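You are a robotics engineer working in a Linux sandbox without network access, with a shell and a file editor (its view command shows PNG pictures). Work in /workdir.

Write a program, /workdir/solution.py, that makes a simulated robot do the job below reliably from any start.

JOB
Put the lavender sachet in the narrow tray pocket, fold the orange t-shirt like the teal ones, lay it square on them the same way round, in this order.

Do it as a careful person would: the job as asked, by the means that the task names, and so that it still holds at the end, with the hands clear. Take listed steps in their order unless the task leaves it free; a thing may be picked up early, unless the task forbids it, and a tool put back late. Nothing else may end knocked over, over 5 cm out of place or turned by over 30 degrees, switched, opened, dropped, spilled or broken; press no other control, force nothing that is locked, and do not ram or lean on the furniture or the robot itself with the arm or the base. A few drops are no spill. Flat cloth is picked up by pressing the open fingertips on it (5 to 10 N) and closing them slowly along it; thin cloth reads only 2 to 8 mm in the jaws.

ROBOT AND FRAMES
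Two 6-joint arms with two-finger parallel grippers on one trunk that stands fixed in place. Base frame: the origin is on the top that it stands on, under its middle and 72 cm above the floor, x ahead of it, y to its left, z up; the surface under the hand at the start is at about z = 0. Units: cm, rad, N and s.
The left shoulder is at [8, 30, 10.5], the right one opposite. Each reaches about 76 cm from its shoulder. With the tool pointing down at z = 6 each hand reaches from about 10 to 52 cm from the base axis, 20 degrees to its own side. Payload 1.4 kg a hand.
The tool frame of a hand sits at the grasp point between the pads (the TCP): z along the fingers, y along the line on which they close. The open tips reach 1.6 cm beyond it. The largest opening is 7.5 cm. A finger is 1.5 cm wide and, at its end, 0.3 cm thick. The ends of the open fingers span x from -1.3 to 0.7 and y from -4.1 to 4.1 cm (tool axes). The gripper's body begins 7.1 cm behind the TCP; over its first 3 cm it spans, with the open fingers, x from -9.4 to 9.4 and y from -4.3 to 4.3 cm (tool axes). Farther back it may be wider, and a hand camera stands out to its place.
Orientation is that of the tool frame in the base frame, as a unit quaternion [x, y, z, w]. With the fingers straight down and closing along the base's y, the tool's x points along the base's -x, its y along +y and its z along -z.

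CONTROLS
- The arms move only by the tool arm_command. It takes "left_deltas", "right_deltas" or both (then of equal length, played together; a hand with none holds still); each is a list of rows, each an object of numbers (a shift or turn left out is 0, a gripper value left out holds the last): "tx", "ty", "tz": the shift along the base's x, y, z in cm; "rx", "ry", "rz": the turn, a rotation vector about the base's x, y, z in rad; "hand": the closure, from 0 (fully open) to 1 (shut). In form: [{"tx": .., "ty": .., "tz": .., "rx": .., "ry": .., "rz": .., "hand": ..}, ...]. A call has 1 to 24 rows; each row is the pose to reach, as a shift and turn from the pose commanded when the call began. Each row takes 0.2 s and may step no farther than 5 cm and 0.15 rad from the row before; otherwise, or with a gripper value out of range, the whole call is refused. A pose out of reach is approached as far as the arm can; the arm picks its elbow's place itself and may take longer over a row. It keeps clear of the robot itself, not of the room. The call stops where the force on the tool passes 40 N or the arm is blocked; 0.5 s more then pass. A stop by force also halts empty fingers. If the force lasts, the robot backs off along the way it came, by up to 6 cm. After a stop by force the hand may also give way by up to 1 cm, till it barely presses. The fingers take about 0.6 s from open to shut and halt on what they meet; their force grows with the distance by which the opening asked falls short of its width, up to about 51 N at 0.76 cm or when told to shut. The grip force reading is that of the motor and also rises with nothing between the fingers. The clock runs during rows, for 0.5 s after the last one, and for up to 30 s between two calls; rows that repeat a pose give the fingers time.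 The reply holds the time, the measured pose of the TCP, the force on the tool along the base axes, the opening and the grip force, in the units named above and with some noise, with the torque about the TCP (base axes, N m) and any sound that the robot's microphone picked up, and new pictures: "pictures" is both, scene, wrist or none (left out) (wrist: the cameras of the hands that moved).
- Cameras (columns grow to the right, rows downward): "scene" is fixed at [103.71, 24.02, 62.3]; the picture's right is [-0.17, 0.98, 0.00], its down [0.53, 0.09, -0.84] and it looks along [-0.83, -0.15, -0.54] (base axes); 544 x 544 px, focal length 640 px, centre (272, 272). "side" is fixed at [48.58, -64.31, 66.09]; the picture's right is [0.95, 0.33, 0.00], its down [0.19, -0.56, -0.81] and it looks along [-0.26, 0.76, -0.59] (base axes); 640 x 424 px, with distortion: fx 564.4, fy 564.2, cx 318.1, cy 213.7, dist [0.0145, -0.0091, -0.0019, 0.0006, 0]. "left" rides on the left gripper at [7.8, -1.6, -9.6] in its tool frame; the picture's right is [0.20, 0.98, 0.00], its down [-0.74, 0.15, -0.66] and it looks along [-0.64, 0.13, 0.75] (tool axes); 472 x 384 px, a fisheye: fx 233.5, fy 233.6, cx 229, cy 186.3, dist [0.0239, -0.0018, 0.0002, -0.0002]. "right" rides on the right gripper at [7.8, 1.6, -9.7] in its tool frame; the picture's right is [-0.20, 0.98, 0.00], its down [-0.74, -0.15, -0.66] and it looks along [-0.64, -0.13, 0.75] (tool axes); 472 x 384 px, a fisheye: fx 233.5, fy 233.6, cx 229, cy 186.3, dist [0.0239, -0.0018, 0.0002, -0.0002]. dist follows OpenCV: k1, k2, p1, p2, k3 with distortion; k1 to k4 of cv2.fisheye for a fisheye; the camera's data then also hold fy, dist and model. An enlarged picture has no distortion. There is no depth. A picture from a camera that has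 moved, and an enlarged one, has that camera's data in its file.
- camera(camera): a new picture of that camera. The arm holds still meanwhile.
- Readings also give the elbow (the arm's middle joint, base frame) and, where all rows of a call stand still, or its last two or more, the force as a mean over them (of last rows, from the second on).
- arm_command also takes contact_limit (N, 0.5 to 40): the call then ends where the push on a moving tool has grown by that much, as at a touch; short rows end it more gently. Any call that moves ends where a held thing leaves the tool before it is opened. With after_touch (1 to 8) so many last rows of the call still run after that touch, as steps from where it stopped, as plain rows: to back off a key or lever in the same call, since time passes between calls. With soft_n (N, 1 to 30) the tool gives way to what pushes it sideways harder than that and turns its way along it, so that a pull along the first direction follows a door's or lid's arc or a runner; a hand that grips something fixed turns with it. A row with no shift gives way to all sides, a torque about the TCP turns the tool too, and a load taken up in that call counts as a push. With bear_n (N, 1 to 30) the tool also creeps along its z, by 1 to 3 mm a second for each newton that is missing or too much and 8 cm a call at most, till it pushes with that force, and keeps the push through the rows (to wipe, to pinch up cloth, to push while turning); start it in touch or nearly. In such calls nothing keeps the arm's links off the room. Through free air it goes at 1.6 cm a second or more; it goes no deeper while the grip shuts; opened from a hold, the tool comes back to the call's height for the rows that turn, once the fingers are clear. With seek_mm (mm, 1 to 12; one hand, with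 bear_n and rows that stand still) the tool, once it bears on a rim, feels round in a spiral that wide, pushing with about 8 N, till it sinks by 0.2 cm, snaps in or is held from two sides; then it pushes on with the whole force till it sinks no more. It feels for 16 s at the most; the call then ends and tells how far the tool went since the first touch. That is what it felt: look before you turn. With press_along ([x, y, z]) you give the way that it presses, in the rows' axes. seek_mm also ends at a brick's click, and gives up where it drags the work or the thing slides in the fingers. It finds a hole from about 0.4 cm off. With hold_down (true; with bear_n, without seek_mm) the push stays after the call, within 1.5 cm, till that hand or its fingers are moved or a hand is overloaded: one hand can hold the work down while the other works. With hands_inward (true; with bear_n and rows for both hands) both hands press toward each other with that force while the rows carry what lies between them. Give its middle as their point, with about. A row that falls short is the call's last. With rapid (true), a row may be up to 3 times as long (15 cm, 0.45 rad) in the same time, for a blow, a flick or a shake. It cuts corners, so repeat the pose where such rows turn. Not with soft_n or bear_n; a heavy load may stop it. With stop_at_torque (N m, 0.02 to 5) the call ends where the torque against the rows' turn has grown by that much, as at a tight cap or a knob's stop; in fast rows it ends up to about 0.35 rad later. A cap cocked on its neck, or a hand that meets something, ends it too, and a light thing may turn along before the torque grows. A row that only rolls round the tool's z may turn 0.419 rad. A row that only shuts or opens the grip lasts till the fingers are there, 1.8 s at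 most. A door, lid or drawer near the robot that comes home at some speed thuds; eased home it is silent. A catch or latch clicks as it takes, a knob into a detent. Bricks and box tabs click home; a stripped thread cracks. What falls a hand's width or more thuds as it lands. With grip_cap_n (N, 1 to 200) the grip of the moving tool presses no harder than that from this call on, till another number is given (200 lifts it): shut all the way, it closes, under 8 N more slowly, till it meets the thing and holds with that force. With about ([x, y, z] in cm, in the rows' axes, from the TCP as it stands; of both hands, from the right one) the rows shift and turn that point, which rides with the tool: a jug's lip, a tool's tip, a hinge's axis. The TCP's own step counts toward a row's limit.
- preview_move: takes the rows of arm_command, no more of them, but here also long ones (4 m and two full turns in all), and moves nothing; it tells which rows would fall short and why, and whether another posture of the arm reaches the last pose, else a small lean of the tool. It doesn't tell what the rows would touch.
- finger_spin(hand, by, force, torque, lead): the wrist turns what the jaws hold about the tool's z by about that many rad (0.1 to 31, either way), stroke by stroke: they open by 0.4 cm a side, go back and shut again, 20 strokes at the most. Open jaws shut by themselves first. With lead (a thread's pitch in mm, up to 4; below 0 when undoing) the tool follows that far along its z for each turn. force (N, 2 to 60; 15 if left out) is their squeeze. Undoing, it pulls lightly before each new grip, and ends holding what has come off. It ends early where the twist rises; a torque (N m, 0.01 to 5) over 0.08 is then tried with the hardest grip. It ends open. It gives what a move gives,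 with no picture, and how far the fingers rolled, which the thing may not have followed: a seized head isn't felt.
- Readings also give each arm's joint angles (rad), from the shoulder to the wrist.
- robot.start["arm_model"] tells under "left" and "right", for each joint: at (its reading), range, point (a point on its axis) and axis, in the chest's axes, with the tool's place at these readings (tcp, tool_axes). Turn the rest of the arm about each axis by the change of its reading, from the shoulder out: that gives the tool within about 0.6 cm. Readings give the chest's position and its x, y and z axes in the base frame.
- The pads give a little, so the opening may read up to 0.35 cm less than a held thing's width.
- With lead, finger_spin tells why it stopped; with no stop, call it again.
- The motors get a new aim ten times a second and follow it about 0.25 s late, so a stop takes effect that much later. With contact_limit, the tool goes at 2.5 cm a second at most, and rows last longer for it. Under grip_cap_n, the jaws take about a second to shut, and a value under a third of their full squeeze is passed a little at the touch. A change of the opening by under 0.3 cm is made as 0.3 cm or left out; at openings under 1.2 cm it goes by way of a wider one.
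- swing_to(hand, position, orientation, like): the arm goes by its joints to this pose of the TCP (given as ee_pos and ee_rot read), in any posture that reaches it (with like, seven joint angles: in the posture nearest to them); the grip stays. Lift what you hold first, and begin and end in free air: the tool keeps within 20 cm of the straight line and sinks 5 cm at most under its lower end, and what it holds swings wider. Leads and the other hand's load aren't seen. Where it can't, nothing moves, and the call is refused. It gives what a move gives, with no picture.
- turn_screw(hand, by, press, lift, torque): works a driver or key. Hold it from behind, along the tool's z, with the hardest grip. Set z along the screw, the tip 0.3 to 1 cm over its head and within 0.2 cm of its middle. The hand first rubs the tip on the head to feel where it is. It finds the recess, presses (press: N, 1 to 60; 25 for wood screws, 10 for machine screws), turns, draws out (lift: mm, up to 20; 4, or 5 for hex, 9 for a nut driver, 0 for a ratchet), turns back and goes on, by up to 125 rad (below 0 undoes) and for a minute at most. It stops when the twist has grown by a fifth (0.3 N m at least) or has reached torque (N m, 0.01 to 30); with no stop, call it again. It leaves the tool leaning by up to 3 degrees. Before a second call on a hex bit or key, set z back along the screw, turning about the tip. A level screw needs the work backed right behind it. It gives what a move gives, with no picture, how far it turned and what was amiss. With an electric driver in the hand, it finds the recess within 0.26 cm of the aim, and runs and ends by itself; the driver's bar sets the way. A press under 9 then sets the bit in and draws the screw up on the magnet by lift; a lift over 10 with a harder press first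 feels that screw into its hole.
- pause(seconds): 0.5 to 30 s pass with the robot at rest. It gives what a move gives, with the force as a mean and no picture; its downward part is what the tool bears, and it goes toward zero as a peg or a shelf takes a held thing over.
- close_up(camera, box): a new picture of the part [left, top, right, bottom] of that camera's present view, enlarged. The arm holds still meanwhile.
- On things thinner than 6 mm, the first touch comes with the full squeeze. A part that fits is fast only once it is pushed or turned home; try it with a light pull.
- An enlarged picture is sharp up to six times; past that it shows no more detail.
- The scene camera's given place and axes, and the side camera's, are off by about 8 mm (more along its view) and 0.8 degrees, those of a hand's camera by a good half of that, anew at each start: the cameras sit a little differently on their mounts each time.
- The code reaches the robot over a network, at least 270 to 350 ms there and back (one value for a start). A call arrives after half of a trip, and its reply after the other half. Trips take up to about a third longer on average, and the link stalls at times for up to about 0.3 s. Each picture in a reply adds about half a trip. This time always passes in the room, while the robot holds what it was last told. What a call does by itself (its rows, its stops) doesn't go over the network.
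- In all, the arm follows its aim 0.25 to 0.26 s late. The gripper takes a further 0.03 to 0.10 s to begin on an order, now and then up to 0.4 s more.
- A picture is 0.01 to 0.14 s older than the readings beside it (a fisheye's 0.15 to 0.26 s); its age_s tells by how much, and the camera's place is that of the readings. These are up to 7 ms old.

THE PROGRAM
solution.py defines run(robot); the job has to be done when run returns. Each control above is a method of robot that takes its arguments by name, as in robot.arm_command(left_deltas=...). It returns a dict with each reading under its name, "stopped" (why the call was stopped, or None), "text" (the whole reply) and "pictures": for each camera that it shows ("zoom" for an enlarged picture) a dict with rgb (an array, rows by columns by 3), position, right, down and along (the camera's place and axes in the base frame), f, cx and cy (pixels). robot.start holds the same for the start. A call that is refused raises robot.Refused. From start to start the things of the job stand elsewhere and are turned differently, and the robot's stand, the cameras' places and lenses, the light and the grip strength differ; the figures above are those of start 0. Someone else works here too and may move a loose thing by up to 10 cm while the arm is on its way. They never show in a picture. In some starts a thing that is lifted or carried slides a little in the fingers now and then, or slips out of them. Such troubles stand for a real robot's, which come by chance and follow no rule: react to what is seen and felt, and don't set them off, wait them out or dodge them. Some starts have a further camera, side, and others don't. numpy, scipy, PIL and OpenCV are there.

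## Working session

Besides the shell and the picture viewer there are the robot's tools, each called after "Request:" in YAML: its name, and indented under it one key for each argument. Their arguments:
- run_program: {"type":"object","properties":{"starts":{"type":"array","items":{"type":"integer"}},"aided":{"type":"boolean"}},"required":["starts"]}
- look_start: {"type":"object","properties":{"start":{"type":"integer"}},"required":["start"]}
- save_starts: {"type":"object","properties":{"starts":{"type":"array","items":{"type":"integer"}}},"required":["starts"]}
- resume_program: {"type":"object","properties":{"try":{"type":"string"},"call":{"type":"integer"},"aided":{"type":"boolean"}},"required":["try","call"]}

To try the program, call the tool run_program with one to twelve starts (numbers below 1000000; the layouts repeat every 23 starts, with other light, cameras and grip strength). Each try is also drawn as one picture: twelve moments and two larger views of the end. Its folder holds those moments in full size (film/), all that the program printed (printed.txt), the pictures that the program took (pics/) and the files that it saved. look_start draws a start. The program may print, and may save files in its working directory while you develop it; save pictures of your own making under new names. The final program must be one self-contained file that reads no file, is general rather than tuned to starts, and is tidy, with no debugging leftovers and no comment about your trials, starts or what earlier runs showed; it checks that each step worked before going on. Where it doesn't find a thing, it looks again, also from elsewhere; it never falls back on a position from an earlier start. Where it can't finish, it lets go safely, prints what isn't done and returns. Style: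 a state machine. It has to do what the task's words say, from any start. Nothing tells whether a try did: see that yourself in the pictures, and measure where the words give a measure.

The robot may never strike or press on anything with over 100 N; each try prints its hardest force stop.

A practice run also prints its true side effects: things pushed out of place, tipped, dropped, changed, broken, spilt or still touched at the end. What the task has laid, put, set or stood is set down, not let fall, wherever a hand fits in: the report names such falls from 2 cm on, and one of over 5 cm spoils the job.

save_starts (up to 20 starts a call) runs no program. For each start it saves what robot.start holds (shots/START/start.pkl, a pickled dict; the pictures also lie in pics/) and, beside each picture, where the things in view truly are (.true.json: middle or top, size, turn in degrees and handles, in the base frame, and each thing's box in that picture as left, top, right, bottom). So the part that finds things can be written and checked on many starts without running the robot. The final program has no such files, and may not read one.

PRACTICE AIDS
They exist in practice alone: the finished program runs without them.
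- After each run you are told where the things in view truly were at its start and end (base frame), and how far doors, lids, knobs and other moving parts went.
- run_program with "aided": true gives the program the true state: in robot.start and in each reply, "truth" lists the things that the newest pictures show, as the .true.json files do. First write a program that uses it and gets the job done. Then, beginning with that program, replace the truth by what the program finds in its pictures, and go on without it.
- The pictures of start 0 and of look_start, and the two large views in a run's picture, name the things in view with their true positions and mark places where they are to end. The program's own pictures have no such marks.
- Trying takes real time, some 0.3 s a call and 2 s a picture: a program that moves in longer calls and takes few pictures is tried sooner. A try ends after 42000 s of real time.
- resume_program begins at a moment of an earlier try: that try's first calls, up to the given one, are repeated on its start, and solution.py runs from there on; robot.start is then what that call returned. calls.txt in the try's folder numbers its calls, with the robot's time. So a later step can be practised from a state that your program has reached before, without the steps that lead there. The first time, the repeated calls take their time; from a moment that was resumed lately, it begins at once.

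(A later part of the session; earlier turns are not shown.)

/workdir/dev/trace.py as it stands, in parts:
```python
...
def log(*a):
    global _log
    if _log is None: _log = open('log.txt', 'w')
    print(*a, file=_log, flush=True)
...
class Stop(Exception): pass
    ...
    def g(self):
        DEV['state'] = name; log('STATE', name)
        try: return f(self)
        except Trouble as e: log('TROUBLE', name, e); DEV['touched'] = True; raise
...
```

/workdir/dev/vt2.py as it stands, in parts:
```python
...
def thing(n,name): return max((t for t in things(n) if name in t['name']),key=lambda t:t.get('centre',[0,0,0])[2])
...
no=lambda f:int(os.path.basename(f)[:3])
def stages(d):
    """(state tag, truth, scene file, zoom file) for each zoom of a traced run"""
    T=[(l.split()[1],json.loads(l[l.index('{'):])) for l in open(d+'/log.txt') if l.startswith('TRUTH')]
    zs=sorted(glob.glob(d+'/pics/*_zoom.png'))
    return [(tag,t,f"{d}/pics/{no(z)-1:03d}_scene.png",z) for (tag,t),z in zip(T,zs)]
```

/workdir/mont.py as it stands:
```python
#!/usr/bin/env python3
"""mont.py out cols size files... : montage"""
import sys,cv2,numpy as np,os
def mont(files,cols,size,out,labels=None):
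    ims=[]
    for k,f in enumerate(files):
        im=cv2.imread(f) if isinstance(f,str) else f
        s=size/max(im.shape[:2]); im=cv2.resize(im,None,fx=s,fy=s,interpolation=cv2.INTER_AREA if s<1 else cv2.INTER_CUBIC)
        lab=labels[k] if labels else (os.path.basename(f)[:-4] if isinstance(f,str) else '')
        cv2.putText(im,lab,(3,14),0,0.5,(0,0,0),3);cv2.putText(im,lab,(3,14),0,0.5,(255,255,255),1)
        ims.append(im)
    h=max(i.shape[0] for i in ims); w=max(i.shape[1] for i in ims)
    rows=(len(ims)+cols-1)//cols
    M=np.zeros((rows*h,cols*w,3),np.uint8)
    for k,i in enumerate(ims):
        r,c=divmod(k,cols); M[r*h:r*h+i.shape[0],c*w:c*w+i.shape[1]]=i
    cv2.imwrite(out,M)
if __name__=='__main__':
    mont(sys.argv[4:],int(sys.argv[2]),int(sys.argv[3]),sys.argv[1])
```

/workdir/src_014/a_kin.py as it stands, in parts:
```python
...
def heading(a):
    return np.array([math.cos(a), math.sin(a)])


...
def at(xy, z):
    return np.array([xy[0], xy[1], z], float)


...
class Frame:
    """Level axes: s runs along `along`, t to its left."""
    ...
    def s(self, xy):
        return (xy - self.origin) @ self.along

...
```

View /tmp/a.png

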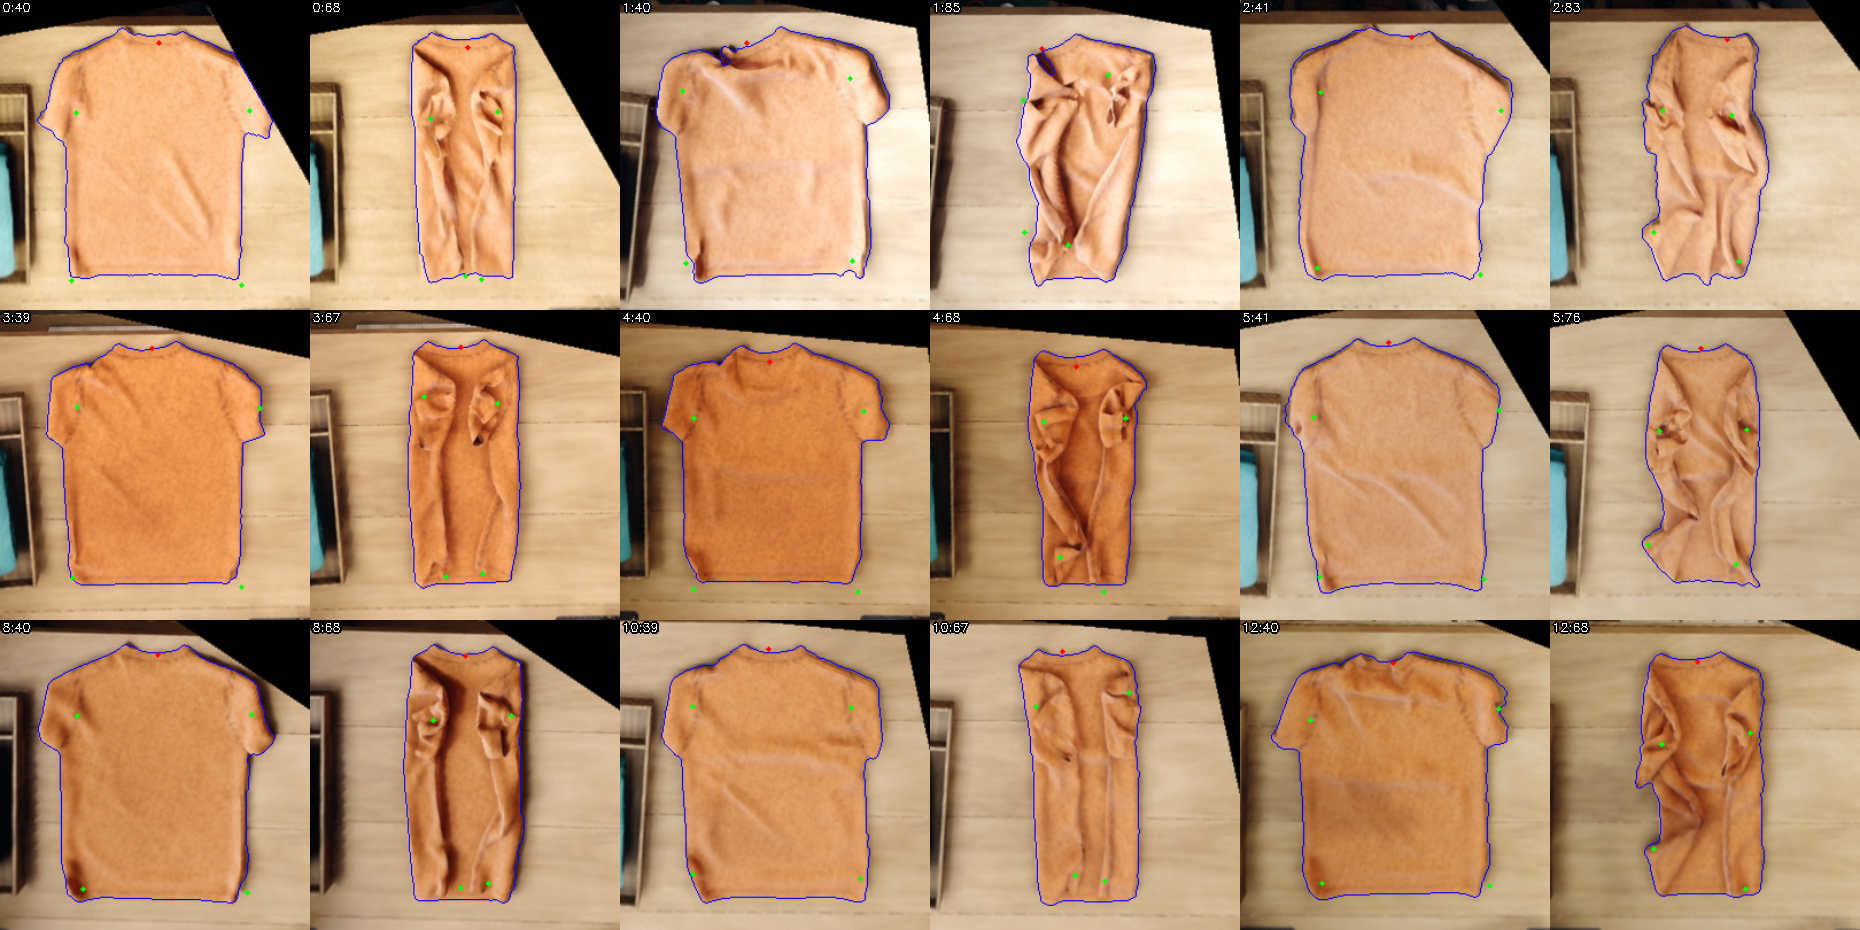

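```bash
cd /workdir; cat > /tmp/teal.py <<'EOF'
exec(open('/workdir/dev/vt2.py').read())
for n in (0,1,3,4,10,12):
    L=open(f'runs/015_start{n}/log.txt').read().splitlines()
    E=json.loads([l for l in L if l.startswith('END')][-1][4:])
    t0=thing(n,'teal'); f=Frame(t0['centre'][:2],heading(math.radians(t0['yaw']-90)))
    print(n,'pile',t0['centre'],t0['yaw'],t0.get('size'),[(round(f.s(np.array(t['centre'][:2])),1),round(f.t(np.array(t['centre'][:2])),1),t['centre'][2],round(t['yaw']-t0['yaw'])) for t in E if 'teal' in t['name']])
    for tag,t,fs,z in stages(f'runs/015_start{n}'):
        if tag in('stack','check_stack'):
            q=np.array(t['corners']+t['own_corners']+[t['neck']])
            print('   ',tag,no(fs),'box',[(round(f.s(p[:2]),1),round(f.t(p[:2]),1),p[2]) for p in q[:4]],'hem',[(round(f.s(p[:2]),1),round(f.t(p[:2]),1),p[2]) for p in q[4:6]],'neck',[round(f.s(q[8,:2]),1),round(f.t(q[8,:2]),1),q[8,2]],{k:t[k] for k in t if k not in('name','corners','own_corners','neck')})
EOF
python /tmp/teal.py | sed 's/np.float64//g' | cut -c1-420; ls runs/015_start3/film; python mont.py /tmp/a.png 4 470 runs/015_start3/pics/080_scene.png runs/015_start3/pics/084_scene.png runs/015_start3/pics/086_left.png runs/015_start3/pics/087_left.png runs/015_start12/pics/081_scene.png runs/015_start12/pics/085_scene.png runs/015_start12/pics/087_left.png runs/015_start12/pics/088_left.png
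```

```text
0 pile [30.9, 29.8, 3.7] 91.0 [18.9, 22.9, 2.1] [((-1.9), (-1.4), 3.7, 15), ((-0.3), (0.3), 1.6, -1)]
    stack 75 box [((-16.7), (-28.0), (2.2)), ((-14.7), (-44.8), (2.3)), ((4.3), (-43.6), (1.8)), ((3.4), (-25.3), (2.4))] hem [((-13.4), (-37.2), (1.1)), ((-12.8), (-34.0), (1.4))] neck [(-16.3), (-36.6), (0.2)] {'centre': [26.4, -5.1, 1.6], 'top_z': 4.0, 'lies_open': 0.27}
    stack 81 box [((7.1), (-9.4), (21.4)), ((16.4), (-9.5), (20.7)), ((19.4), (10.7), (18.8)), ((5.7), (8.6), (22.2))] hem [((7.3), (1.3), (4.9)), ((8.8), (5.7), (19.1))] neck [(6.3), (-0.7), (19.8)] {'centre': [44.2, 31.4, 18.8], 'top_z': 27.8, 'lies_open': 0.18}
    stack 88 box [((-15.3), (4.4), (4.1)), ((-9.3), (-11.2), (6.5)), ((12.5), (-4.4), (6.2)), ((1.4), (11.9), (6.2))] hem [((3.8), (2.0), (4.9)), ((-9.3), (1.2), (4.9))] neck [(-13.3), (-4.5), (4.8)] {'centre': [29.8, 30.7, 6.4], 'top_z': 9.6, 'lies_open': 0.31}
    stack 92 box [((-15.3), (4.4), (4.1)), ((-9.3), (-11.6), (5.8)), ((12.6), (-4.4), (6.1)), ((1.4), (11.9), (6.2))] hem [((3.8), (2.0), (4.9)), ((-9.3), (1.2), (4.9))] neck [(-13.4), (-4.5), (4.8)] {'centre': [29.8, 30.6, 6.3], 'top_z': 9.6, 'lies_open': 0.31}
1 pile [28.3, 35.9, 3.7] 84.0 [18.9, 22.9, 2.1] [((0.0), (0.0), 3.7, 0), ((-0.3), (0.9), 1.6, -1)]
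    stack 92 box [((-8.6), (-29.1), (3.5)), ((-3.3), (-48.3), (2.4)), ((11.2), (-43.9), (2.3)), ((3.2), (-21.2), (2.0))] hem [((-2.7), (-36.8), (0.6)), ((-2.4), (-29.2), (0.9))] neck [(-4.5), (-31.0), (3.9)] {'centre': [26.4, 1.1, 1.8], 'top_z': 5.2, 'lies_open': 0.28}
    stack 98 box [((5.4), (8.0), (18.7)), ((14.4), (-12.8), (20.4)), ((22.3), (-1.7), (3.8)), ((10.0), (17.0), (13.7))] hem [((13.4), (-3.5), (3.1)), ((6.9), (1.9), (6.2))] neck [(8.0), (6.5), (21.2)] {'centre': [41.0, 37.0, 14.1], 'top_z': 26.3, 'lies_open': 0.21}
    stack 104 box [((-10.6), (8.0), (5.8)), ((-0.7), (-13.1), (3.3)), ((21.4), (-2.0), (3.7)), ((5.1), (16.6), (0.9))] hem [((14.0), (-4.1), (3.1)), ((6.9), (2.1), (5.9))] neck [(-6.9), (4.1), (6.8)] {'centre': [34.3, 38.1, 4.7], 'top_z': 8.1, 'lies_open': 0.42}
3 pile [30.4, 29.9, 3.7] 94.0 [18.9, 22.9, 2.1] [((-1.8), (-3.4), 3.7, 11), ((-0.5), (0.0), 1.6, -1)]
    stack 74 box [((-17.0), (-42.5), (0.7)), ((2.0), (-44.8), (1.7)), ((3.6), (-24.4), (1.7)), ((-16.6), (-24.9), (1.8))] hem [((-12.6), (-35.6), (0.8)), ((-13.6), (-29.4), (1.0))] neck [(-17.1), (-31.5), (0.3)] {'centre': [26.7, -4.0, 1.4], 'top_z': 3.8, 'lies_open': 0.29}
    stack 80 box [((5.4), (7.1), (21.0)), ((9.5), (-7.4), (18.4)), ((20.3), (-9.9), (17.1)), ((20.5), (10.9), (20.3))] hem [((11.5), (-1.7), (18.6)), ((9.9), (4.0), (19.5))] neck [(8.1), (1.9), (16.2)] {'centre': [45.5, 31.6, 20.8], 'top_z': 27.5, 'lies_open': 0.19}
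    check_stack 84 box [((-13.6), (1.3), (5.2)), ((-8.7), (-15.1), (5.3)), ((10.2), (-11.5), (6.4)), ((4.7), (8.6), (6.2))] hem [((-6.1), (-6.9), (5.4)), ((-9.0), (-2.0), (5.6))] neck [(-11.9), (-5.4), (5.2)] {'centre': [29.8, 26.6, 6.2], 'top_z': 8.6, 'lies_open': 0.28}
4 pile [30.5, 30.1, 3.7] 92.0 [18.9, 22.9, 2.1] [((-0.2), (-0.2), 3.7, 0), ((-0.5), (0.3), 1.6, -1)]
    stack 75 box [((-19.6), (-28.7), (2.1)), ((-15.9), (-44.2), (1.4)), ((2.7), (-43.5), (1.8)), ((0.4), (-24.1), (0.5))] hem [((-14.3), (-35.6), (0.9)), ((-8.4), (-29.3), (1.7))] neck [(-17.9), (-32.9), (0.2)] {'centre': [25.5, -4.3, 1.6], 'top_z': 4.3, 'lies_open': 0.28}
    stack 81 box [((6.6), (-9.0), (21.9)), ((15.6), (-9.5), (19.2)), ((18.0), (10.8), (17.4)), ((5.6), (8.4), (21.5))] hem [((7.7), (-0.4), (4.9)), ((14.0), (5.7), (22.0))] neck [(5.9), (1.5), (18.9)] {'centre': [43.4, 32.4, 18.4], 'top_z': 27.9, 'lies_open': 0.17}
    stack 88 box [((-13.6), (5.6), (3.8)), ((-8.5), (-10.3), (5.3)), ((12.5), (-6.4), (6.1)), ((4.3), (13.2), (5.0))] hem [((7.6), (-0.5), (4.9)), ((-1.2), (6.3), (6.5))] neck [(-12.0), (0.6), (4.8)] {'centre': [31.7, 32.1, 6.5], 'top_z': 10.4, 'lies_open': 0.32}
10 pile [33.5, 25.1, 3.7] 88.0 [18.9, 22.9, 2.1] [((-1.7), (-2.7), 3.7, 9), ((-0.2), (0.6), 1.6, -1)]
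    stack 74 box [((-13.6), (-27.5), (0.8)), ((-10.3), (-45.7), (1.2)), ((8.3), (-43.1), (2.8)), ((6.4), (-25.6), (1.8))] hem [((-9.4), (-39.4), (0.9)), ((-9.0), (-35.2), (1.0))] neck [(-13.7), (-35.0), (0.2)] {'centre': [30.0, -10.3, 1.5], 'top_z': 4.0, 'lies_open': 0.27}
    stack 80 box [((6.6), (-8.8), (20.0)), ((19.8), (-9.1), (2.6)), ((16.7), (5.9), (19.8)), ((4.0), (7.9), (20.4))] hem [((15.5), (-6.5), (2.4)), ((13.3), (-3.5), (4.0))] neck [(5.4), (1.4), (16.9)] {'centre': [47.6, 24.7, 15.8], 'top_z': 26.5, 'lies_open': 0.18}
    check_stack 84 box [((-15.3), (3.4), (5.7)), ((-9.4), (-12.7), (5.3)), ((20.0), (-7.9), (2.8)), ((11.5), (9.5), (2.8))] hem [((14.1), (-6.2), (2.9)), ((12.2), (-3.9), (4.3))] neck [(-13.2), (-2.5), (4.9)] {'centre': [36.6, 23.8, 5.2], 'top_z': 8.3, 'lies_open': 0.4}
12 pile [28.7, 40.6, 3.7] 90.0 [18.9, 22.9, 2.1] [((-1.8), (-2.6), 3.7, 9), ((-0.2), (0.4), 1.6, -1)]
    stack 75 box [((-13.9), (-30.9), (1.8)), ((-11.2), (-48.6), (1.5)), ((6.8), (-48.4), (2.4)), ((5.6), (-29.5), (2.8))] hem [((-11.1), (-43.2), (0.9)), ((-5.1), (-28.3), (1.2))] neck [(-14.2), (-37.5), (0.2)] {'centre': [26.6, 2.4, 1.6], 'top_z': 4.9, 'lies_open': 0.28}
    stack 81 box [((6.0), (7.1), (21.5)), ((9.0), (-9.4), (21.3)), ((22.5), (-6.8), (15.8)), ((17.7), (11.4), (20.1))] hem [((8.9), (-3.5), (19.3)), ((13.0), (7.3), (26.8))] neck [(7.4), (1.5), (17.8)] {'centre': [43.7, 42.0, 21.3], 'top_z': 29.4, 'lies_open': 0.19}
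    check_stack 85 box [((-12.8), (5.8), (5.1)), ((-8.7), (-12.2), (5.8)), ((9.4), (-9.0), (6.4)), ((6.7), (8.9), (6.5))] hem [((-9.2), (-6.5), (5.6)), ((-4.4), (8.0), (6.5))] neck [(-12.7), (-1.7), (4.9)] {'centre': [28.0, 40.1, 6.3], 'top_z': 9.9, 'lies_open': 0.29}
00_0s.png
01_12s.png
02_32s.png
03_51s.png
04_73s.png
05_90s.png
06_99s.png
07_126s.png
08_148s.png
09_173s.png
10_198s.png
11_218s.png
```

View /tmp/a.png

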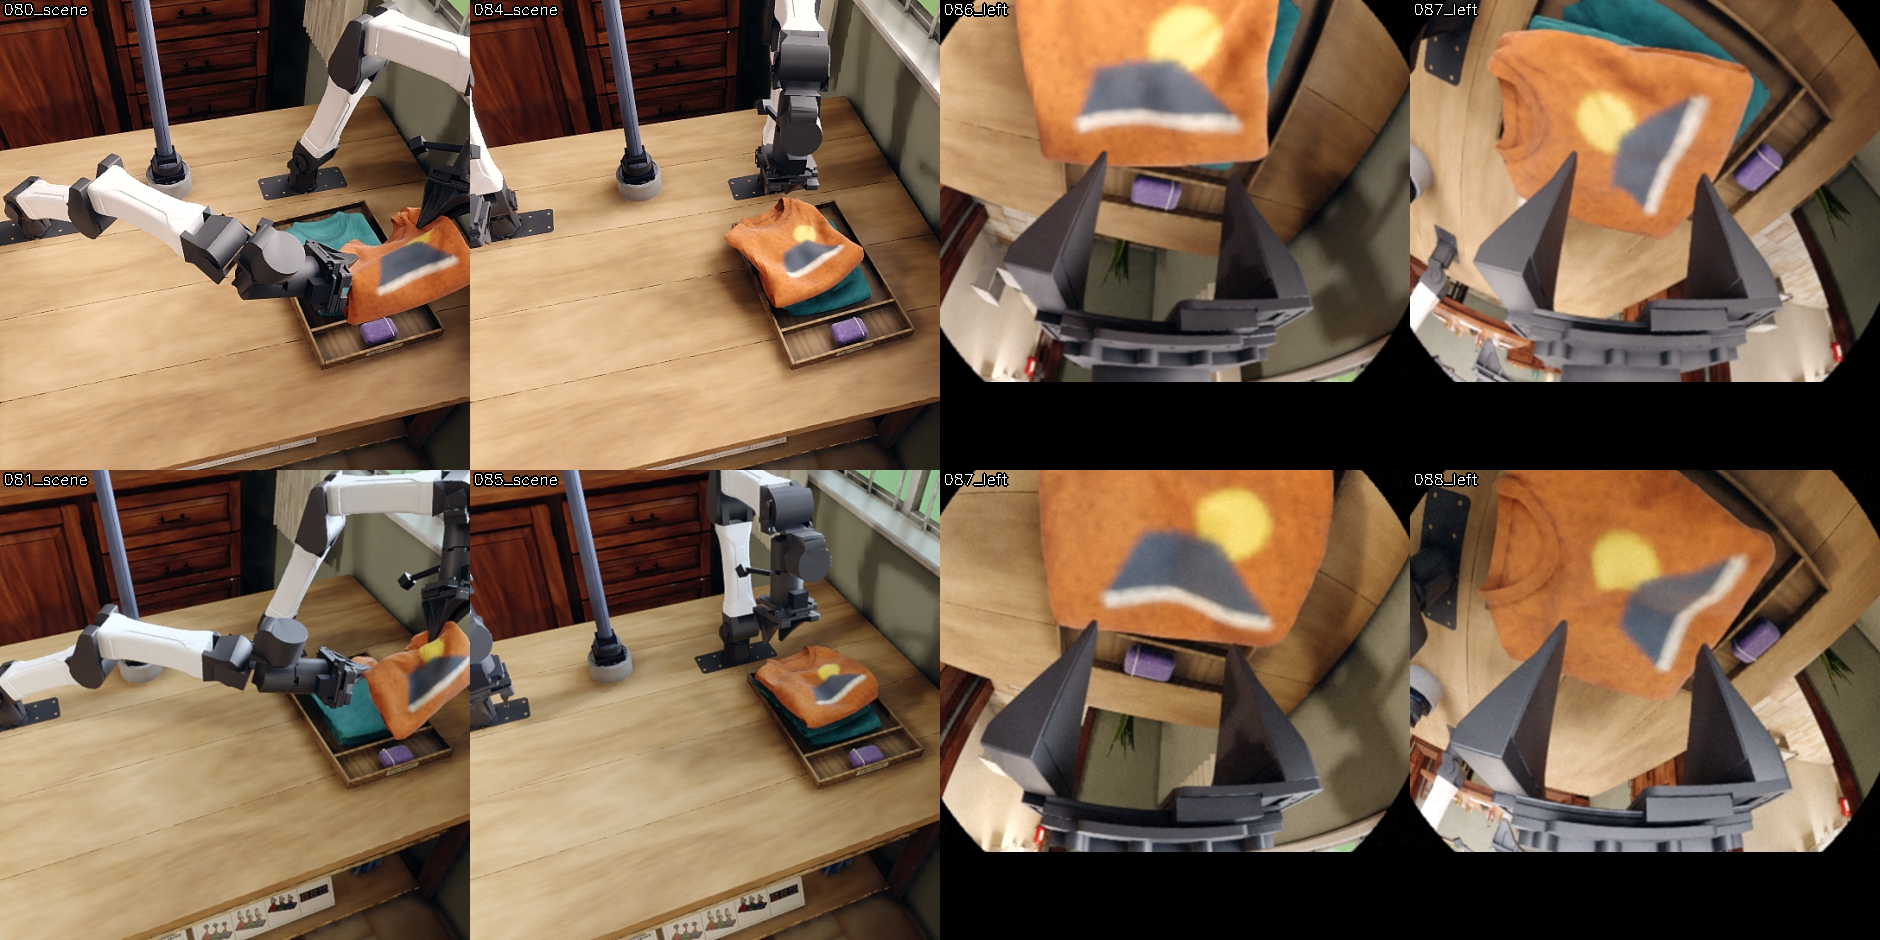

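```bash
cd /workdir; cat /tmp/m.py; tail -12 runs/015_start3/calls.txt | cut -c1-300; grep -h -A3 "n14 gap" runs/015_start{10,12}/log.txt | grep -v TRUTH | tail -8 | cut -c1-200;  python /tmp/m.py 3 3 | tail -22
```

```text
import sys; sys.path.insert(0,'/workdir/dev')
import mock2, numpy as np
S=mock2.S
_s=S.Arms.send
def send(self,rows,options):
    if S.DEV.get('state')=='stack' and len(rows)==2:
        for i in range(0,len(rows['left']),int(sys.argv[2]) if len(sys.argv)>2 else 3):
            g=S.gap(*(S.spheres(h,*rows[h][i][:2]) for h in S.HANDS))
            print(*(f"{h[0]} {S.r1(rows[h][i][0])} z{np.round(rows[h][i][1][:,2],2).tolist()} y{np.round(rows[h][i][1][:,1],2).tolist()}" for h in S.HANDS),round(float(g),1),file=sys.stderr)
        print(file=sys.stderr)
    _s(self,rows,options)
S.Arms.send=send
print(mock2.one(int(sys.argv[1])))
60 185.9 s arm_command
61 190.4 s arm_command
62 196.1 s arm_command
63 197.7 s arm_command
64 198.2 s close_up
65 202.0 s arm_command
66 205.2 s arm_command
67 208.6 s arm_command
68 209.1 s close_up
69 211.1 s arm_command
70 214.4 s arm_command
71 217.4 s arm_command
[222.1 real 96] n11 gap8.4 l cmd[28.0, 37.8, 13.5] at[27.8, 37.7, 13.0] Fz-3.0 w3.2 r cmd[26.8, 13.3, 13.5] at[26.7, 13.4, 12.8] Fz-3.9 w3.23 
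STATE check_stack
[225.7 real 9] n13 gap22.6 l cmd[26.0, 17.1, 19.0] at[25.9, 17.2, 18.7] Fz-3.1 w3.2 r cmd[26.0, -34.9, 19.0] at[26.1, -34.6, 18.6] Fz-3.9 w3.23 scene
--
[12.5 real 11] n14 gap41.8 l cmd[26.0, 29.0, 19.0] at[26.4, 29.1, 19.1] Fz2.1 w7.49 r cmd[26.0, -23.0, 19.0] at[25.8, -23.2, 18.8] Fz-2.4 w7.49 scene
[16.2 real 13] n13 gap34.1 l cmd[52.3, 21.6, 4.2] at[52.3, 21.7, 4.3] Fz3.7 w7.49 left
[18.4 real 7] n6 gap32.7 l cmd[51.3, 19.7, 0.7] at[51.5, 19.7, 0.7] Fz0.6 w7.49 
[22.1 real 14] n1 gap32.9 l cmd[51.3, 19.7, 0.7] at[51.5, 19.8, 0.7] Fz-0.7 w4.11 
3 sim 198 cpu 7 piled {} Done.l [20.1, 5.3, 11.0] z[0.24, -0.48, -0.85] y[0.87, 0.49, -0.03] r [20.1, -13.9, 11.0] z[0.21, 0.34, -0.91] y[-0.86, 0.5, -0.01] 8.7
l [22.3, 11.5, 14.0] z[0.28, -0.33, -0.9] y[0.65, 0.76, -0.08] r [22.3, -20.0, 14.0] z[0.27, 0.22, -0.94] y[-0.61, 0.79, 0.01] 19.7
l [24.5, 17.6, 17.0] z[0.25, -0.18, -0.95] y[0.35, 0.93, -0.08] r [24.5, -26.2, 17.0] z[0.28, 0.08, -0.96] y[-0.26, 0.97, 0.01] 32.5
l [26.0, 21.7, 19.0] z[0.21, -0.09, -0.97] y[0.12, 0.99, -0.06] r [26.0, -30.3, 19.0] z[0.25, -0.0, -0.97] y[0.0, 1.0, -0.0] 41.7

l [25.3, 18.1, 16.8] z[0.17, -0.09, -0.98] y[0.1, 0.99, -0.07] r [25.3, -26.6, 16.8] z[0.16, 0.02, -0.99] y[-0.0, 1.0, 0.02] 35.0
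l [23.4, 7.0, 10.3] z[0.04, -0.1, -0.99] y[0.02, 1.0, -0.09] r [23.4, -15.7, 10.3] z[-0.11, 0.08, -0.99] y[-0.0, 1.0, 0.08] 10.3
l [22.7, 3.3, 5.1] z[0.0, -0.1, -1.0] y[-0.0, 1.0, -0.1] r [22.7, -12.0, 5.1] z[-0.2, 0.1, -0.98] y[-0.0, 1.0, 0.1] 3.7

l [22.7, 3.4, 3.9] z[0.0, -0.1, -1.0] y[-0.0, 1.0, -0.1] r [22.7, -11.9, 3.9] z[-0.2, 0.1, -0.98] y[-0.0, 1.0, 0.1] 3.6
l [22.7, 3.5, 0.9] z[0.0, -0.1, -1.0] y[-0.0, 1.0, -0.1] r [22.7, -11.7, 0.9] z[-0.2, 0.1, -0.98] y[-0.0, 1.0, 0.1] 3.6
l [22.7, 3.3, -0.2] z[0.0, -0.14, -0.99] y[-0.0, 0.99, -0.14] r [22.7, -11.5, -0.2] z[-0.2, 0.13, -0.97] y[-0.0, 0.99, 0.14] 4.3
l [22.7, 2.4, -0.1] z[0.0, -0.25, -0.97] y[-0.0, 0.97, -0.25] r [22.7, -10.6, -0.1] z[-0.2, 0.24, -0.95] y[-0.0, 0.97, 0.25] 6.6
l [22.7, 1.7, -0.3] z[0.0, -0.35, -0.94] y[-0.0, 0.94, -0.35] r [22.7, -9.9, -0.3] z[-0.2, 0.35, -0.92] y[-0.0, 0.94, 0.35] 6.2
l [22.7, 1.4, -0.2] z[0.0, -0.39, -0.92] y[-0.0, 0.92, -0.39] r [22.7, -9.6, -0.2] z[-0.2, 0.38, -0.9] y[-0.0, 0.92, 0.39] 5.9

l [22.9, 1.5, 1.2] z[0.0, -0.46, -0.89] y[-0.0, 0.89, -0.46] r [22.9, -9.7, 1.2] z[-0.2, 0.46, -0.87] y[-0.0, 0.89, 0.46] 6.5
l [25.0, 1.7, 6.5] z[0.0, -0.61, -0.8] y[-0.0, 0.8, -0.61] r [25.1, -9.9, 6.5] z[-0.2, 0.59, -0.78] y[-0.0, 0.8, 0.61] 7.7
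l [30.0, 1.7, 13.8] z[0.0, -0.61, -0.8] y[-0.0, 0.8, -0.61] r [30.0, -9.9, 13.8] z[-0.2, 0.59, -0.78] y[-0.0, 0.8, 0.61] 7.7
l [34.9, 1.7, 21.5] z[0.01, -0.62, -0.79] y[0.01, 0.79, -0.62] r [34.9, -9.9, 21.5] z[-0.04, 0.7, -0.71] y[-0.14, 0.7, 0.7] 8.2
l [37.4, 8.0, 24.1] z[0.11, -0.6, -0.79] y[0.07, 0.8, -0.6] r [37.6, -3.6, 24.1] z[0.03, 0.79, -0.61] y[-0.24, 0.6, 0.77] 8.5
l [38.7, 17.3, 24.1] z[0.25, -0.58, -0.78] y[0.15, 0.82, -0.56] r [39.0, 5.7, 24.1] z[0.03, 0.87, -0.5] y[-0.3, 0.48, 0.82] 8.8
l [40.0, 26.7, 24.1] z[0.39, -0.55, -0.74] y[0.22, 0.83, -0.51] r [40.5, 15.1, 24.1] z[0.03, 0.93, -0.38] y[-0.36, 0.36, 0.86] 9.2
l [41.2, 36.1, 24.1] z[0.51, -0.52, -0.68] y[0.28, 0.85, -0.44] r [42.0, 24.5, 24.1] z[0.02, 0.97, -0.25] y[-0.42, 0.24, 0.87] 9.5

l [41.2, 36.1, 22.6] z[0.48, -0.53, -0.7] y[0.26, 0.85, -0.46] r [42.0, 24.5, 22.6] z[0.01, 0.96, -0.27] y[-0.41, 0.25, 0.88] 9.5

l [40.7, 36.0, 20.6] z[0.43, -0.54, -0.73] y[0.22, 0.84, -0.49] r [41.5, 24.5, 20.6] z[-0.0, 0.94, -0.33] y[-0.37, 0.31, 0.88] 9.3
l [35.9, 35.7, 16.8] z[0.33, -0.55, -0.77] y[0.15, 0.83, -0.53] r [36.7, 24.1, 16.8] z[-0.08, 0.86, -0.51] y[-0.24, 0.48, 0.84] 8.8
l [31.1, 35.4, 12.7] z[0.19, -0.57, -0.8] y[0.05, 0.82, -0.58] r [31.9, 23.8, 12.7] z[-0.16, 0.74, -0.66] y[-0.13, 0.64, 0.75] 8.3
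l [26.8, 35.1, 8.5] z[0.07, -0.6, -0.8] y[-0.04, 0.8, -0.6] r [27.6, 23.5, 8.5] z[-0.22, 0.62, -0.75] y[-0.07, 0.76, 0.65] 7.9
l [24.5, 34.9, 5.6] z[0.04, -0.6, -0.8] y[-0.05, 0.79, -0.61] r [25.3, 23.3, 5.6] z[-0.24, 0.58, -0.78] y[-0.05, 0.79, 0.61] 7.7

l [24.5, 35.3, 5.7] z[0.04, -0.6, -0.8] y[-0.05, 0.79, -0.61] r [25.3, 23.0, 5.7] z[-0.24, 0.58, -0.78] y[-0.05, 0.79, 0.61] 8.5
l [24.4, 36.4, 6.2] z[0.04, -0.6, -0.8] y[-0.05, 0.79, -0.61] r [25.4, 21.8, 6.2] z[-0.24, 0.58, -0.78] y[-0.05, 0.79, 0.61] 10.7
l [24.2, 39.0, 6.0] z[0.04, -0.6, -0.8] y[-0.05, 0.79, -0.61] r [25.6, 19.2, 6.0] z[-0.24, 0.58, -0.78] y[-0.05, 0.79, 0.61] 15.8
l [24.1, 40.7, 9.8] z[0.21, -0.5, -0.84] y[0.06, 0.86, -0.5] r [25.7, 17.6, 9.8] z[-0.24, 0.58, -0.78] y[-0.05, 0.79, 0.61] 16.6
```

View /workdir/runs/015_start3/film/10_198s.png

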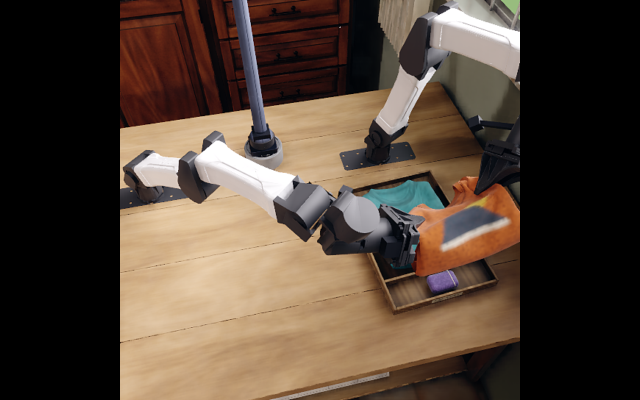

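```bash
cd /workdir; for n in 0 1 4 10 12; do echo == $n; grep -v TRUTH runs/015_start$n/log.txt | awk '/STATE stack/{c++} c==1' | head -14 | cut -c1-260 | tail -9; done; cat runs/015_start3/printed.txt | tail -20 | cut -c1-600
```

```text
== 0
[210.9 real 123] n16 gap7.3 l cmd[20.4, 1.5, -0.2] at[20.8, 1.2, 0.2] Fz1.1 w0.76 r cmd[21.1, -12.1, -0.2] at[21.2, -11.7, 0.6] Fz6.4 w0.69 
[216.7 real 195] n24 gap9.4 l cmd[42.2, 37.2, 24.1] at[41.8, 36.3, 24.0] Fz-4.3 w0.71 r cmd[42.0, 22.9, 24.1] at[41.6, 22.9, 24.6] Fz-4.6 w0.46 
[218.3 real 58] n4 gap11.4 l cmd[42.2, 37.2, 23.1] at[41.8, 36.4, 23.3] Fz-2.9 w0.71 r cmd[42.0, 22.9, 23.1] at[41.7, 22.9, 23.8] Fz-3.3 w0.46 scene
[223.0 real 149] n15 gap10.2 l cmd[24.9, 37.4, 5.5] at[25.3, 36.8, 6.3] Fz3.1 w0.74 r cmd[24.7, 23.1, 5.5] at[25.1, 24.1, 6.4] Fz2.3 w0.46 
  FAULT stopped in row 11 (left hand): the arm was blocked; the commanded pose is now the measured one | time_s: 225.9 left_ee_pos: [24.28, 41.38, 8.17] left_ee_rot: [0.031, 0.948, -0.315, 0.015] left_force: [0.8, 0.2, -1.0] left_ft_torque: [-0.04, -0.05, 0.01
[225.9 real 87] n12 gap10.5 l cmd[25.0, 43.9, 13.5] at[24.3, 40.4, 6.9] Fz-1.0 w3.24 r cmd[24.6, 16.6, 13.5] at[24.8, 18.6, 7.9] Fz1.2 w3.15 
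TROUBLE stack stopped in row 11 (left hand): the arm was blocked; the commanded pose is now the measured one
[227.6 real 35] n1 gap14.4 l cmd[24.3, 40.4, 6.8] at[24.2, 40.4, 6.6] Fz-0.4 w0.0 r cmd[24.8, 18.6, 4.4] at[24.9, 19.2, 5.5] Fz4.4 w0.0 
  FAULT stopped in row 7 (left hand): the arm was blocked; the commanded pose is now the measured one | time_s: 230.9 left_ee_pos: [23.57, 40.59, 8.79] left_ee_rot: [0.045, 0.952, -0.299, 0.04] left_force: [-2.7, -3.3, 0.6] left_ft_torque: [-0.07, 0.04, -0.01]
== 1
[239.9 real 109] n16 gap11.8 l cmd[21.5, 8.0, -0.2] at[21.7, 8.0, 0.4] Fz4.1 w0.53 r cmd[20.8, -9.4, -0.2] at[20.9, -9.5, 0.5] Fz5.8 w0.25 
[245.6 real 164] n24 gap12.7 l cmd[39.4, 43.8, 22.6] at[38.9, 43.5, 22.6] Fz-1.2 w0.5 r cmd[38.3, 25.8, 22.6] at[38.2, 25.5, 23.1] Fz-0.5 w0.25 
[247.2 real 42] n4 gap14.5 l cmd[39.4, 43.8, 21.6] at[39.1, 43.6, 21.8] Fz3.4 w0.5 r cmd[38.3, 25.8, 21.6] at[38.3, 25.5, 22.5] Fz-0.1 w0.25 scene
[251.5 real 92] n14 gap6.0 l cmd[23.6, 44.8, 5.5] at[24.1, 44.5, 5.9] Fz1.1 w0.5 r cmd[22.5, 26.8, 5.5] at[23.0, 27.0, 5.5] Fz1.6 w0.25 
  FAULT stopped in row 11 (left hand): the arm was blocked; the commanded pose is now the measured one | time_s: 254.5 left_ee_pos: [22.3, 46.86, 10.23] left_ee_rot: [0.078, 0.961, -0.259, 0.063] left_force: [-2.2, -0.7, 2.9] left_ft_torque: [0.03, -0.12, 0.03
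[254.5 real 63] n11 gap6.4 l cmd[24.1, 51.3, 13.5] at[22.4, 46.0, 8.9] Fz2.9 w3.19 r cmd[22.1, 20.3, 13.5] at[22.3, 21.0, 10.1] Fz2.6 w3.22 
TROUBLE stack stopped in row 11 (left hand): the arm was blocked; the commanded pose is now the measured one
[255.8 real 24] n2 gap10.9 l cmd[22.4, 46.0, 6.8] at[22.6, 45.5, 6.2] Fz2.4 w0.0 r cmd[22.3, 21.0, 2.0] at[22.3, 21.1, 1.8] Fz3.0 w0.0 
[258.2 real 42] n8 gap10.7 l cmd[22.4, 46.0, 13.8] at[22.5, 45.7, 12.3] Fz-1.8 w2.85 r cmd[22.3, 21.0, 9.0] at[22.0, 20.9, 6.8] Fz-3.2 w2.79 
== 4
[198.0 real 111] n16 gap6.0 l cmd[19.1, 1.4, -0.2] at[19.5, 0.7, 0.5] Fz3.3 w0.64 r cmd[19.4, -11.4, -0.2] at[19.6, -10.9, 0.6] Fz5.6 w0.61 
[203.7 real 214] n24 gap8.4 l cmd[40.8, 37.2, 23.5] at[40.6, 36.6, 23.6] Fz-1.1 w0.61 r cmd[41.2, 23.8, 23.5] at[40.8, 23.6, 24.1] Fz0.9 w0.48 
[205.3 real 73] n4 gap10.5 l cmd[40.8, 37.2, 22.5] at[40.7, 36.6, 23.0] Fz-0.2 w0.61 r cmd[41.2, 23.8, 22.5] at[41.0, 23.7, 22.9] Fz-2.0 w0.48 scene
[209.6 real 161] n14 gap9.5 l cmd[24.1, 36.7, 5.5] at[24.6, 36.2, 6.2] Fz3.8 w0.61 r cmd[24.5, 23.3, 5.5] at[25.1, 24.1, 6.1] Fz1.9 w0.48 
  FAULT stopped in row 11 (left hand): the arm was blocked; the commanded pose is now the measured one | time_s: 212.5 left_ee_pos: [22.96, 40.91, 8.61] left_ee_rot: [0.012, 0.948, -0.316, 0.026] left_force: [0.4, -0.8, -0.8] left_ft_torque: [0.01, -0.01, 0.0]
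[212.5 real 118] n12 gap10.3 l cmd[23.9, 43.2, 13.5] at[23.0, 39.9, 7.3] Fz-0.8 w3.26 r cmd[24.7, 16.8, 13.5] at[24.7, 18.0, 8.8] Fz1.7 w3.2 
TROUBLE stack stopped in row 11 (left hand): the arm was blocked; the commanded pose is now the measured one
[214.1 real 16] n1 gap15.3 l cmd[23.0, 39.9, 6.8] at[23.2, 40.1, 6.6] Fz1.0 w0.0 r cmd[24.7, 18.0, 4.4] at[24.7, 17.9, 3.8] Fz1.0 w0.0 
[217.7 real 10] n9 gap15.3 l cmd[23.0, 39.9, 13.8] at[23.4, 40.5, 13.4] Fz-0.1 w2.82 r cmd[24.7, 18.0, 11.4] at[24.6, 17.7, 9.2] Fz-3.8 w2.82 
== 10
[207.1 real 137] n16 gap3.6 l cmd[24.9, -5.0, -0.2] at[25.3, -5.8, 1.1] Fz6.6 w0.73 r cmd[25.7, -15.9, -0.2] at[25.8, -15.5, 1.2] Fz12.0 w0.66 
[212.9 real 248] n24 gap6.4 l cmd[44.2, 30.5, 22.8] at[44.0, 30.5, 22.8] Fz-2.4 w0.49 r cmd[43.7, 19.0, 22.8] at[43.7, 18.7, 23.1] Fz-4.0 w0.4 
[214.5 real 78] n3 gap8.6 l cmd[44.2, 30.5, 22.3] at[44.0, 30.4, 22.7] Fz2.7 w0.49 r cmd[43.7, 19.0, 22.3] at[43.7, 18.7, 23.0] Fz0.8 w0.4 scene
[219.0 real 190] n14 gap7.7 l cmd[27.7, 31.3, 5.5] at[28.2, 31.2, 5.8] Fz3.3 w0.49 r cmd[27.2, 19.8, 5.5] at[28.3, 20.5, 7.0] Fz5.1 w0.4 
[222.1 real 96] n11 gap8.4 l cmd[28.0, 37.8, 13.5] at[27.8, 37.7, 13.0] Fz-3.0 w3.2 r cmd[26.8, 13.3, 13.5] at[26.7, 13.4, 12.8] Fz-3.9 w3.23 
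STATE check_stack
[225.7 real 9] n13 gap22.6 l cmd[26.0, 17.1, 19.0] at[25.9, 17.2, 18.7] Fz-3.1 w3.2 r cmd[26.0, -34.9, 19.0] at[26.1, -34.6, 18.6] Fz-3.9 w3.23 scene
[228.8 real 7] n6 gap42.7 l cmd[37.1, 25.1, 13.0] at[36.9, 24.8, 13.1] Fz-3.5 w7.49 left
[232.3 real 9] n12 gap44.0 l cmd[32.6, 25.3, 13.0] at[32.7, 25.3, 12.9] Fz1.8 w7.49 left
== 12
[216.8 real 107] n16 gap5.9 l cmd[20.2, 7.8, -0.2] at[20.5, 7.1, 0.7] Fz5.2 w0.83 r cmd[20.8, -4.8, -0.2] at[21.0, -3.9, 0.9] Fz7.1 w0.7 
[222.7 real 211] n24 gap8.3 l cmd[40.3, 47.3, 24.3] at[39.9, 46.8, 24.2] Fz-5.5 w0.75 r cmd[39.9, 34.1, 24.3] at[39.9, 34.0, 24.6] Fz-3.4 w0.65 
[224.5 real 53] n5 gap10.5 l cmd[40.3, 47.3, 22.8] at[40.1, 47.1, 23.2] Fz1.1 w0.75 r cmd[39.9, 34.1, 22.8] at[39.8, 34.0, 23.7] Fz-0.6 w0.65 scene
[229.0 real 110] n15 gap1.7 l cmd[23.3, 47.7, 5.5] at[23.8, 47.8, 6.1] Fz3.7 w0.75 r cmd[22.9, 34.5, 5.5] at[23.5, 34.9, 7.1] Fz2.1 w0.6 
[232.0 real 70] n11 gap1.9 l cmd[23.4, 54.2, 13.5] at[23.2, 53.8, 13.1] Fz-3.1 w3.17 r cmd[22.7, 28.0, 13.5] at[22.7, 28.2, 12.2] Fz-4.1 w3.17 
STATE check_stack
[235.4 real 12] n13 gap11.8 l cmd[26.0, 29.0, 19.0] at[25.9, 28.9, 18.8] Fz-5.1 w3.17 r cmd[26.0, -23.0, 19.0] at[26.5, -22.9, 19.0] Fz2.2 w3.17 scene
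[238.1 real 5] n6 gap44.6 l cmd[33.0, 40.9, 13.0] at[32.9, 40.5, 13.0] Fz-3.5 w7.49 left
[241.4 real 7] n12 gap47.8 l cmd[28.5, 41.0, 13.0] at[28.7, 41.0, 13.0] Fz2.0 w7.49 left
Done.
```

```bash
cd /workdir; cat > /tmp/sh.py <<'EOF'
import json,re,numpy as np
for run in ('014','015'):
  for n in (0,1,2,3,4,5,8,10,12,14,20,15):
    try: L=open(f'runs/{run}_start{n}/log.txt').read().splitlines()
    except: continue
    i=[k for k,l in enumerate(L) if l.startswith('STATE fold_in_half')]
    if not i: continue
    i=i[0]; T=[json.loads(l[l.index('{'):]) for l in L[:i+3] if l.startswith('TRUTH')][-1]
    M=[l for l in L[:i+4] if 'MEASURE' in l]
    G=[re.search(r'GRIP (\w+) (\[.*?\]) moved (\[.*?\])',l).groups() for l in L[i:i+8] if 'GRIP' in l][:2]
    W=[re.findall(r'at(\[.*?\]) Fz\S+ (w\S+)',l) for l in L[i:i+9] if ' n13 ' in l or ' n12 ' in l][-1:]
    f=lambda m:re.search(r'len (\S+).*neck s,t \[(.*),(.*)\]',m).groups()
    print(run,n,'len-neck',[round(float(f(m)[0])-float(f(m)[1]),1) for m in M[-2:]],'grip-neck',[(np.round(np.array(eval(g[1]))-T['neck'][:2],1).tolist(),eval(g[2])[0]) for g in G],[w[1] for w in W[0]] if W else '')
EOF
python /tmp/sh.py
```

```text
014 3 len-neck [0.4, 0.6] grip-neck [([-1.4, 7.9], 0.3), ([-0.8, -6.9], 0.9)] ['w0.31', 'w0.31']
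014 10 len-neck [1.4, 1.6] grip-neck [([-0.9, 7.6], 0.2), ([-0.4, -7.2], -0.2)] ['w0.3']
014 14 len-neck [0.9, 1.6] grip-neck [([0.3, 7.4], 1.2), ([-0.2, -7.4], 0.4)] ['w0.3', 'w0.15']
014 15 len-neck [0.8, 0.7] grip-neck [([-3.7, 8.8], -1.8), ([0.5, -5.8], 1.9)] ['w0.21', 'w0.3']
015 0 len-neck [0.6, 1.3] grip-neck [([-1.1, 9.1], 0.4), ([0.6, -5.6], 1.3)] ['w0.3', 'w0.23']
015 1 len-neck [3.1, 2.9] grip-neck [([-0.1, 2.0], -0.8), ([0.5, -12.8], 0.4)] ['w0.19', 'w0.22']
015 2 len-neck [1.0, 1.4] grip-neck [([-2.5, 8.4], -1.7), ([-0.8, -6.4], 0.0)] ['w0.0']
015 3 len-neck [0.3, 0.3] grip-neck [([0.1, 6.6], 2.0), ([1.0, -8.2], 3.0)] ['w0.34', 'w0.27']
015 4 len-neck [0.4, 0.4] grip-neck [([0.3, 6.5], 2.4), ([0.2, -8.3], 1.9)] ['w0.26', 'w0.22']
015 5 len-neck [0.7, 1.0] grip-neck [([0.5, 3.3], 1.6), ([-2.2, -11.4], 0.0)] ['w0.0']
015 8 len-neck [0.8, 1.1] grip-neck [([0.4, 6.0], 1.6), ([0.6, -8.8], 1.9)] ['w0.32', 'w0.26']
015 10 len-neck [1.3, 1.4] grip-neck [([0.0, 6.4], 1.4), ([-0.3, -8.5], 0.1)] ['w0.3', 'w0.26']
015 12 len-neck [1.3, 0.9] grip-neck [([1.0, 5.5], 2.6), ([-0.6, -9.4], 0.3)] ['w0.29', 'w0.29']
015 15 len-neck [-0.2, 0.5] grip-neck [([-2.3, 11.0], 0.0), ([0.4, -3.7], 2.1)] ['w0.0']
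```

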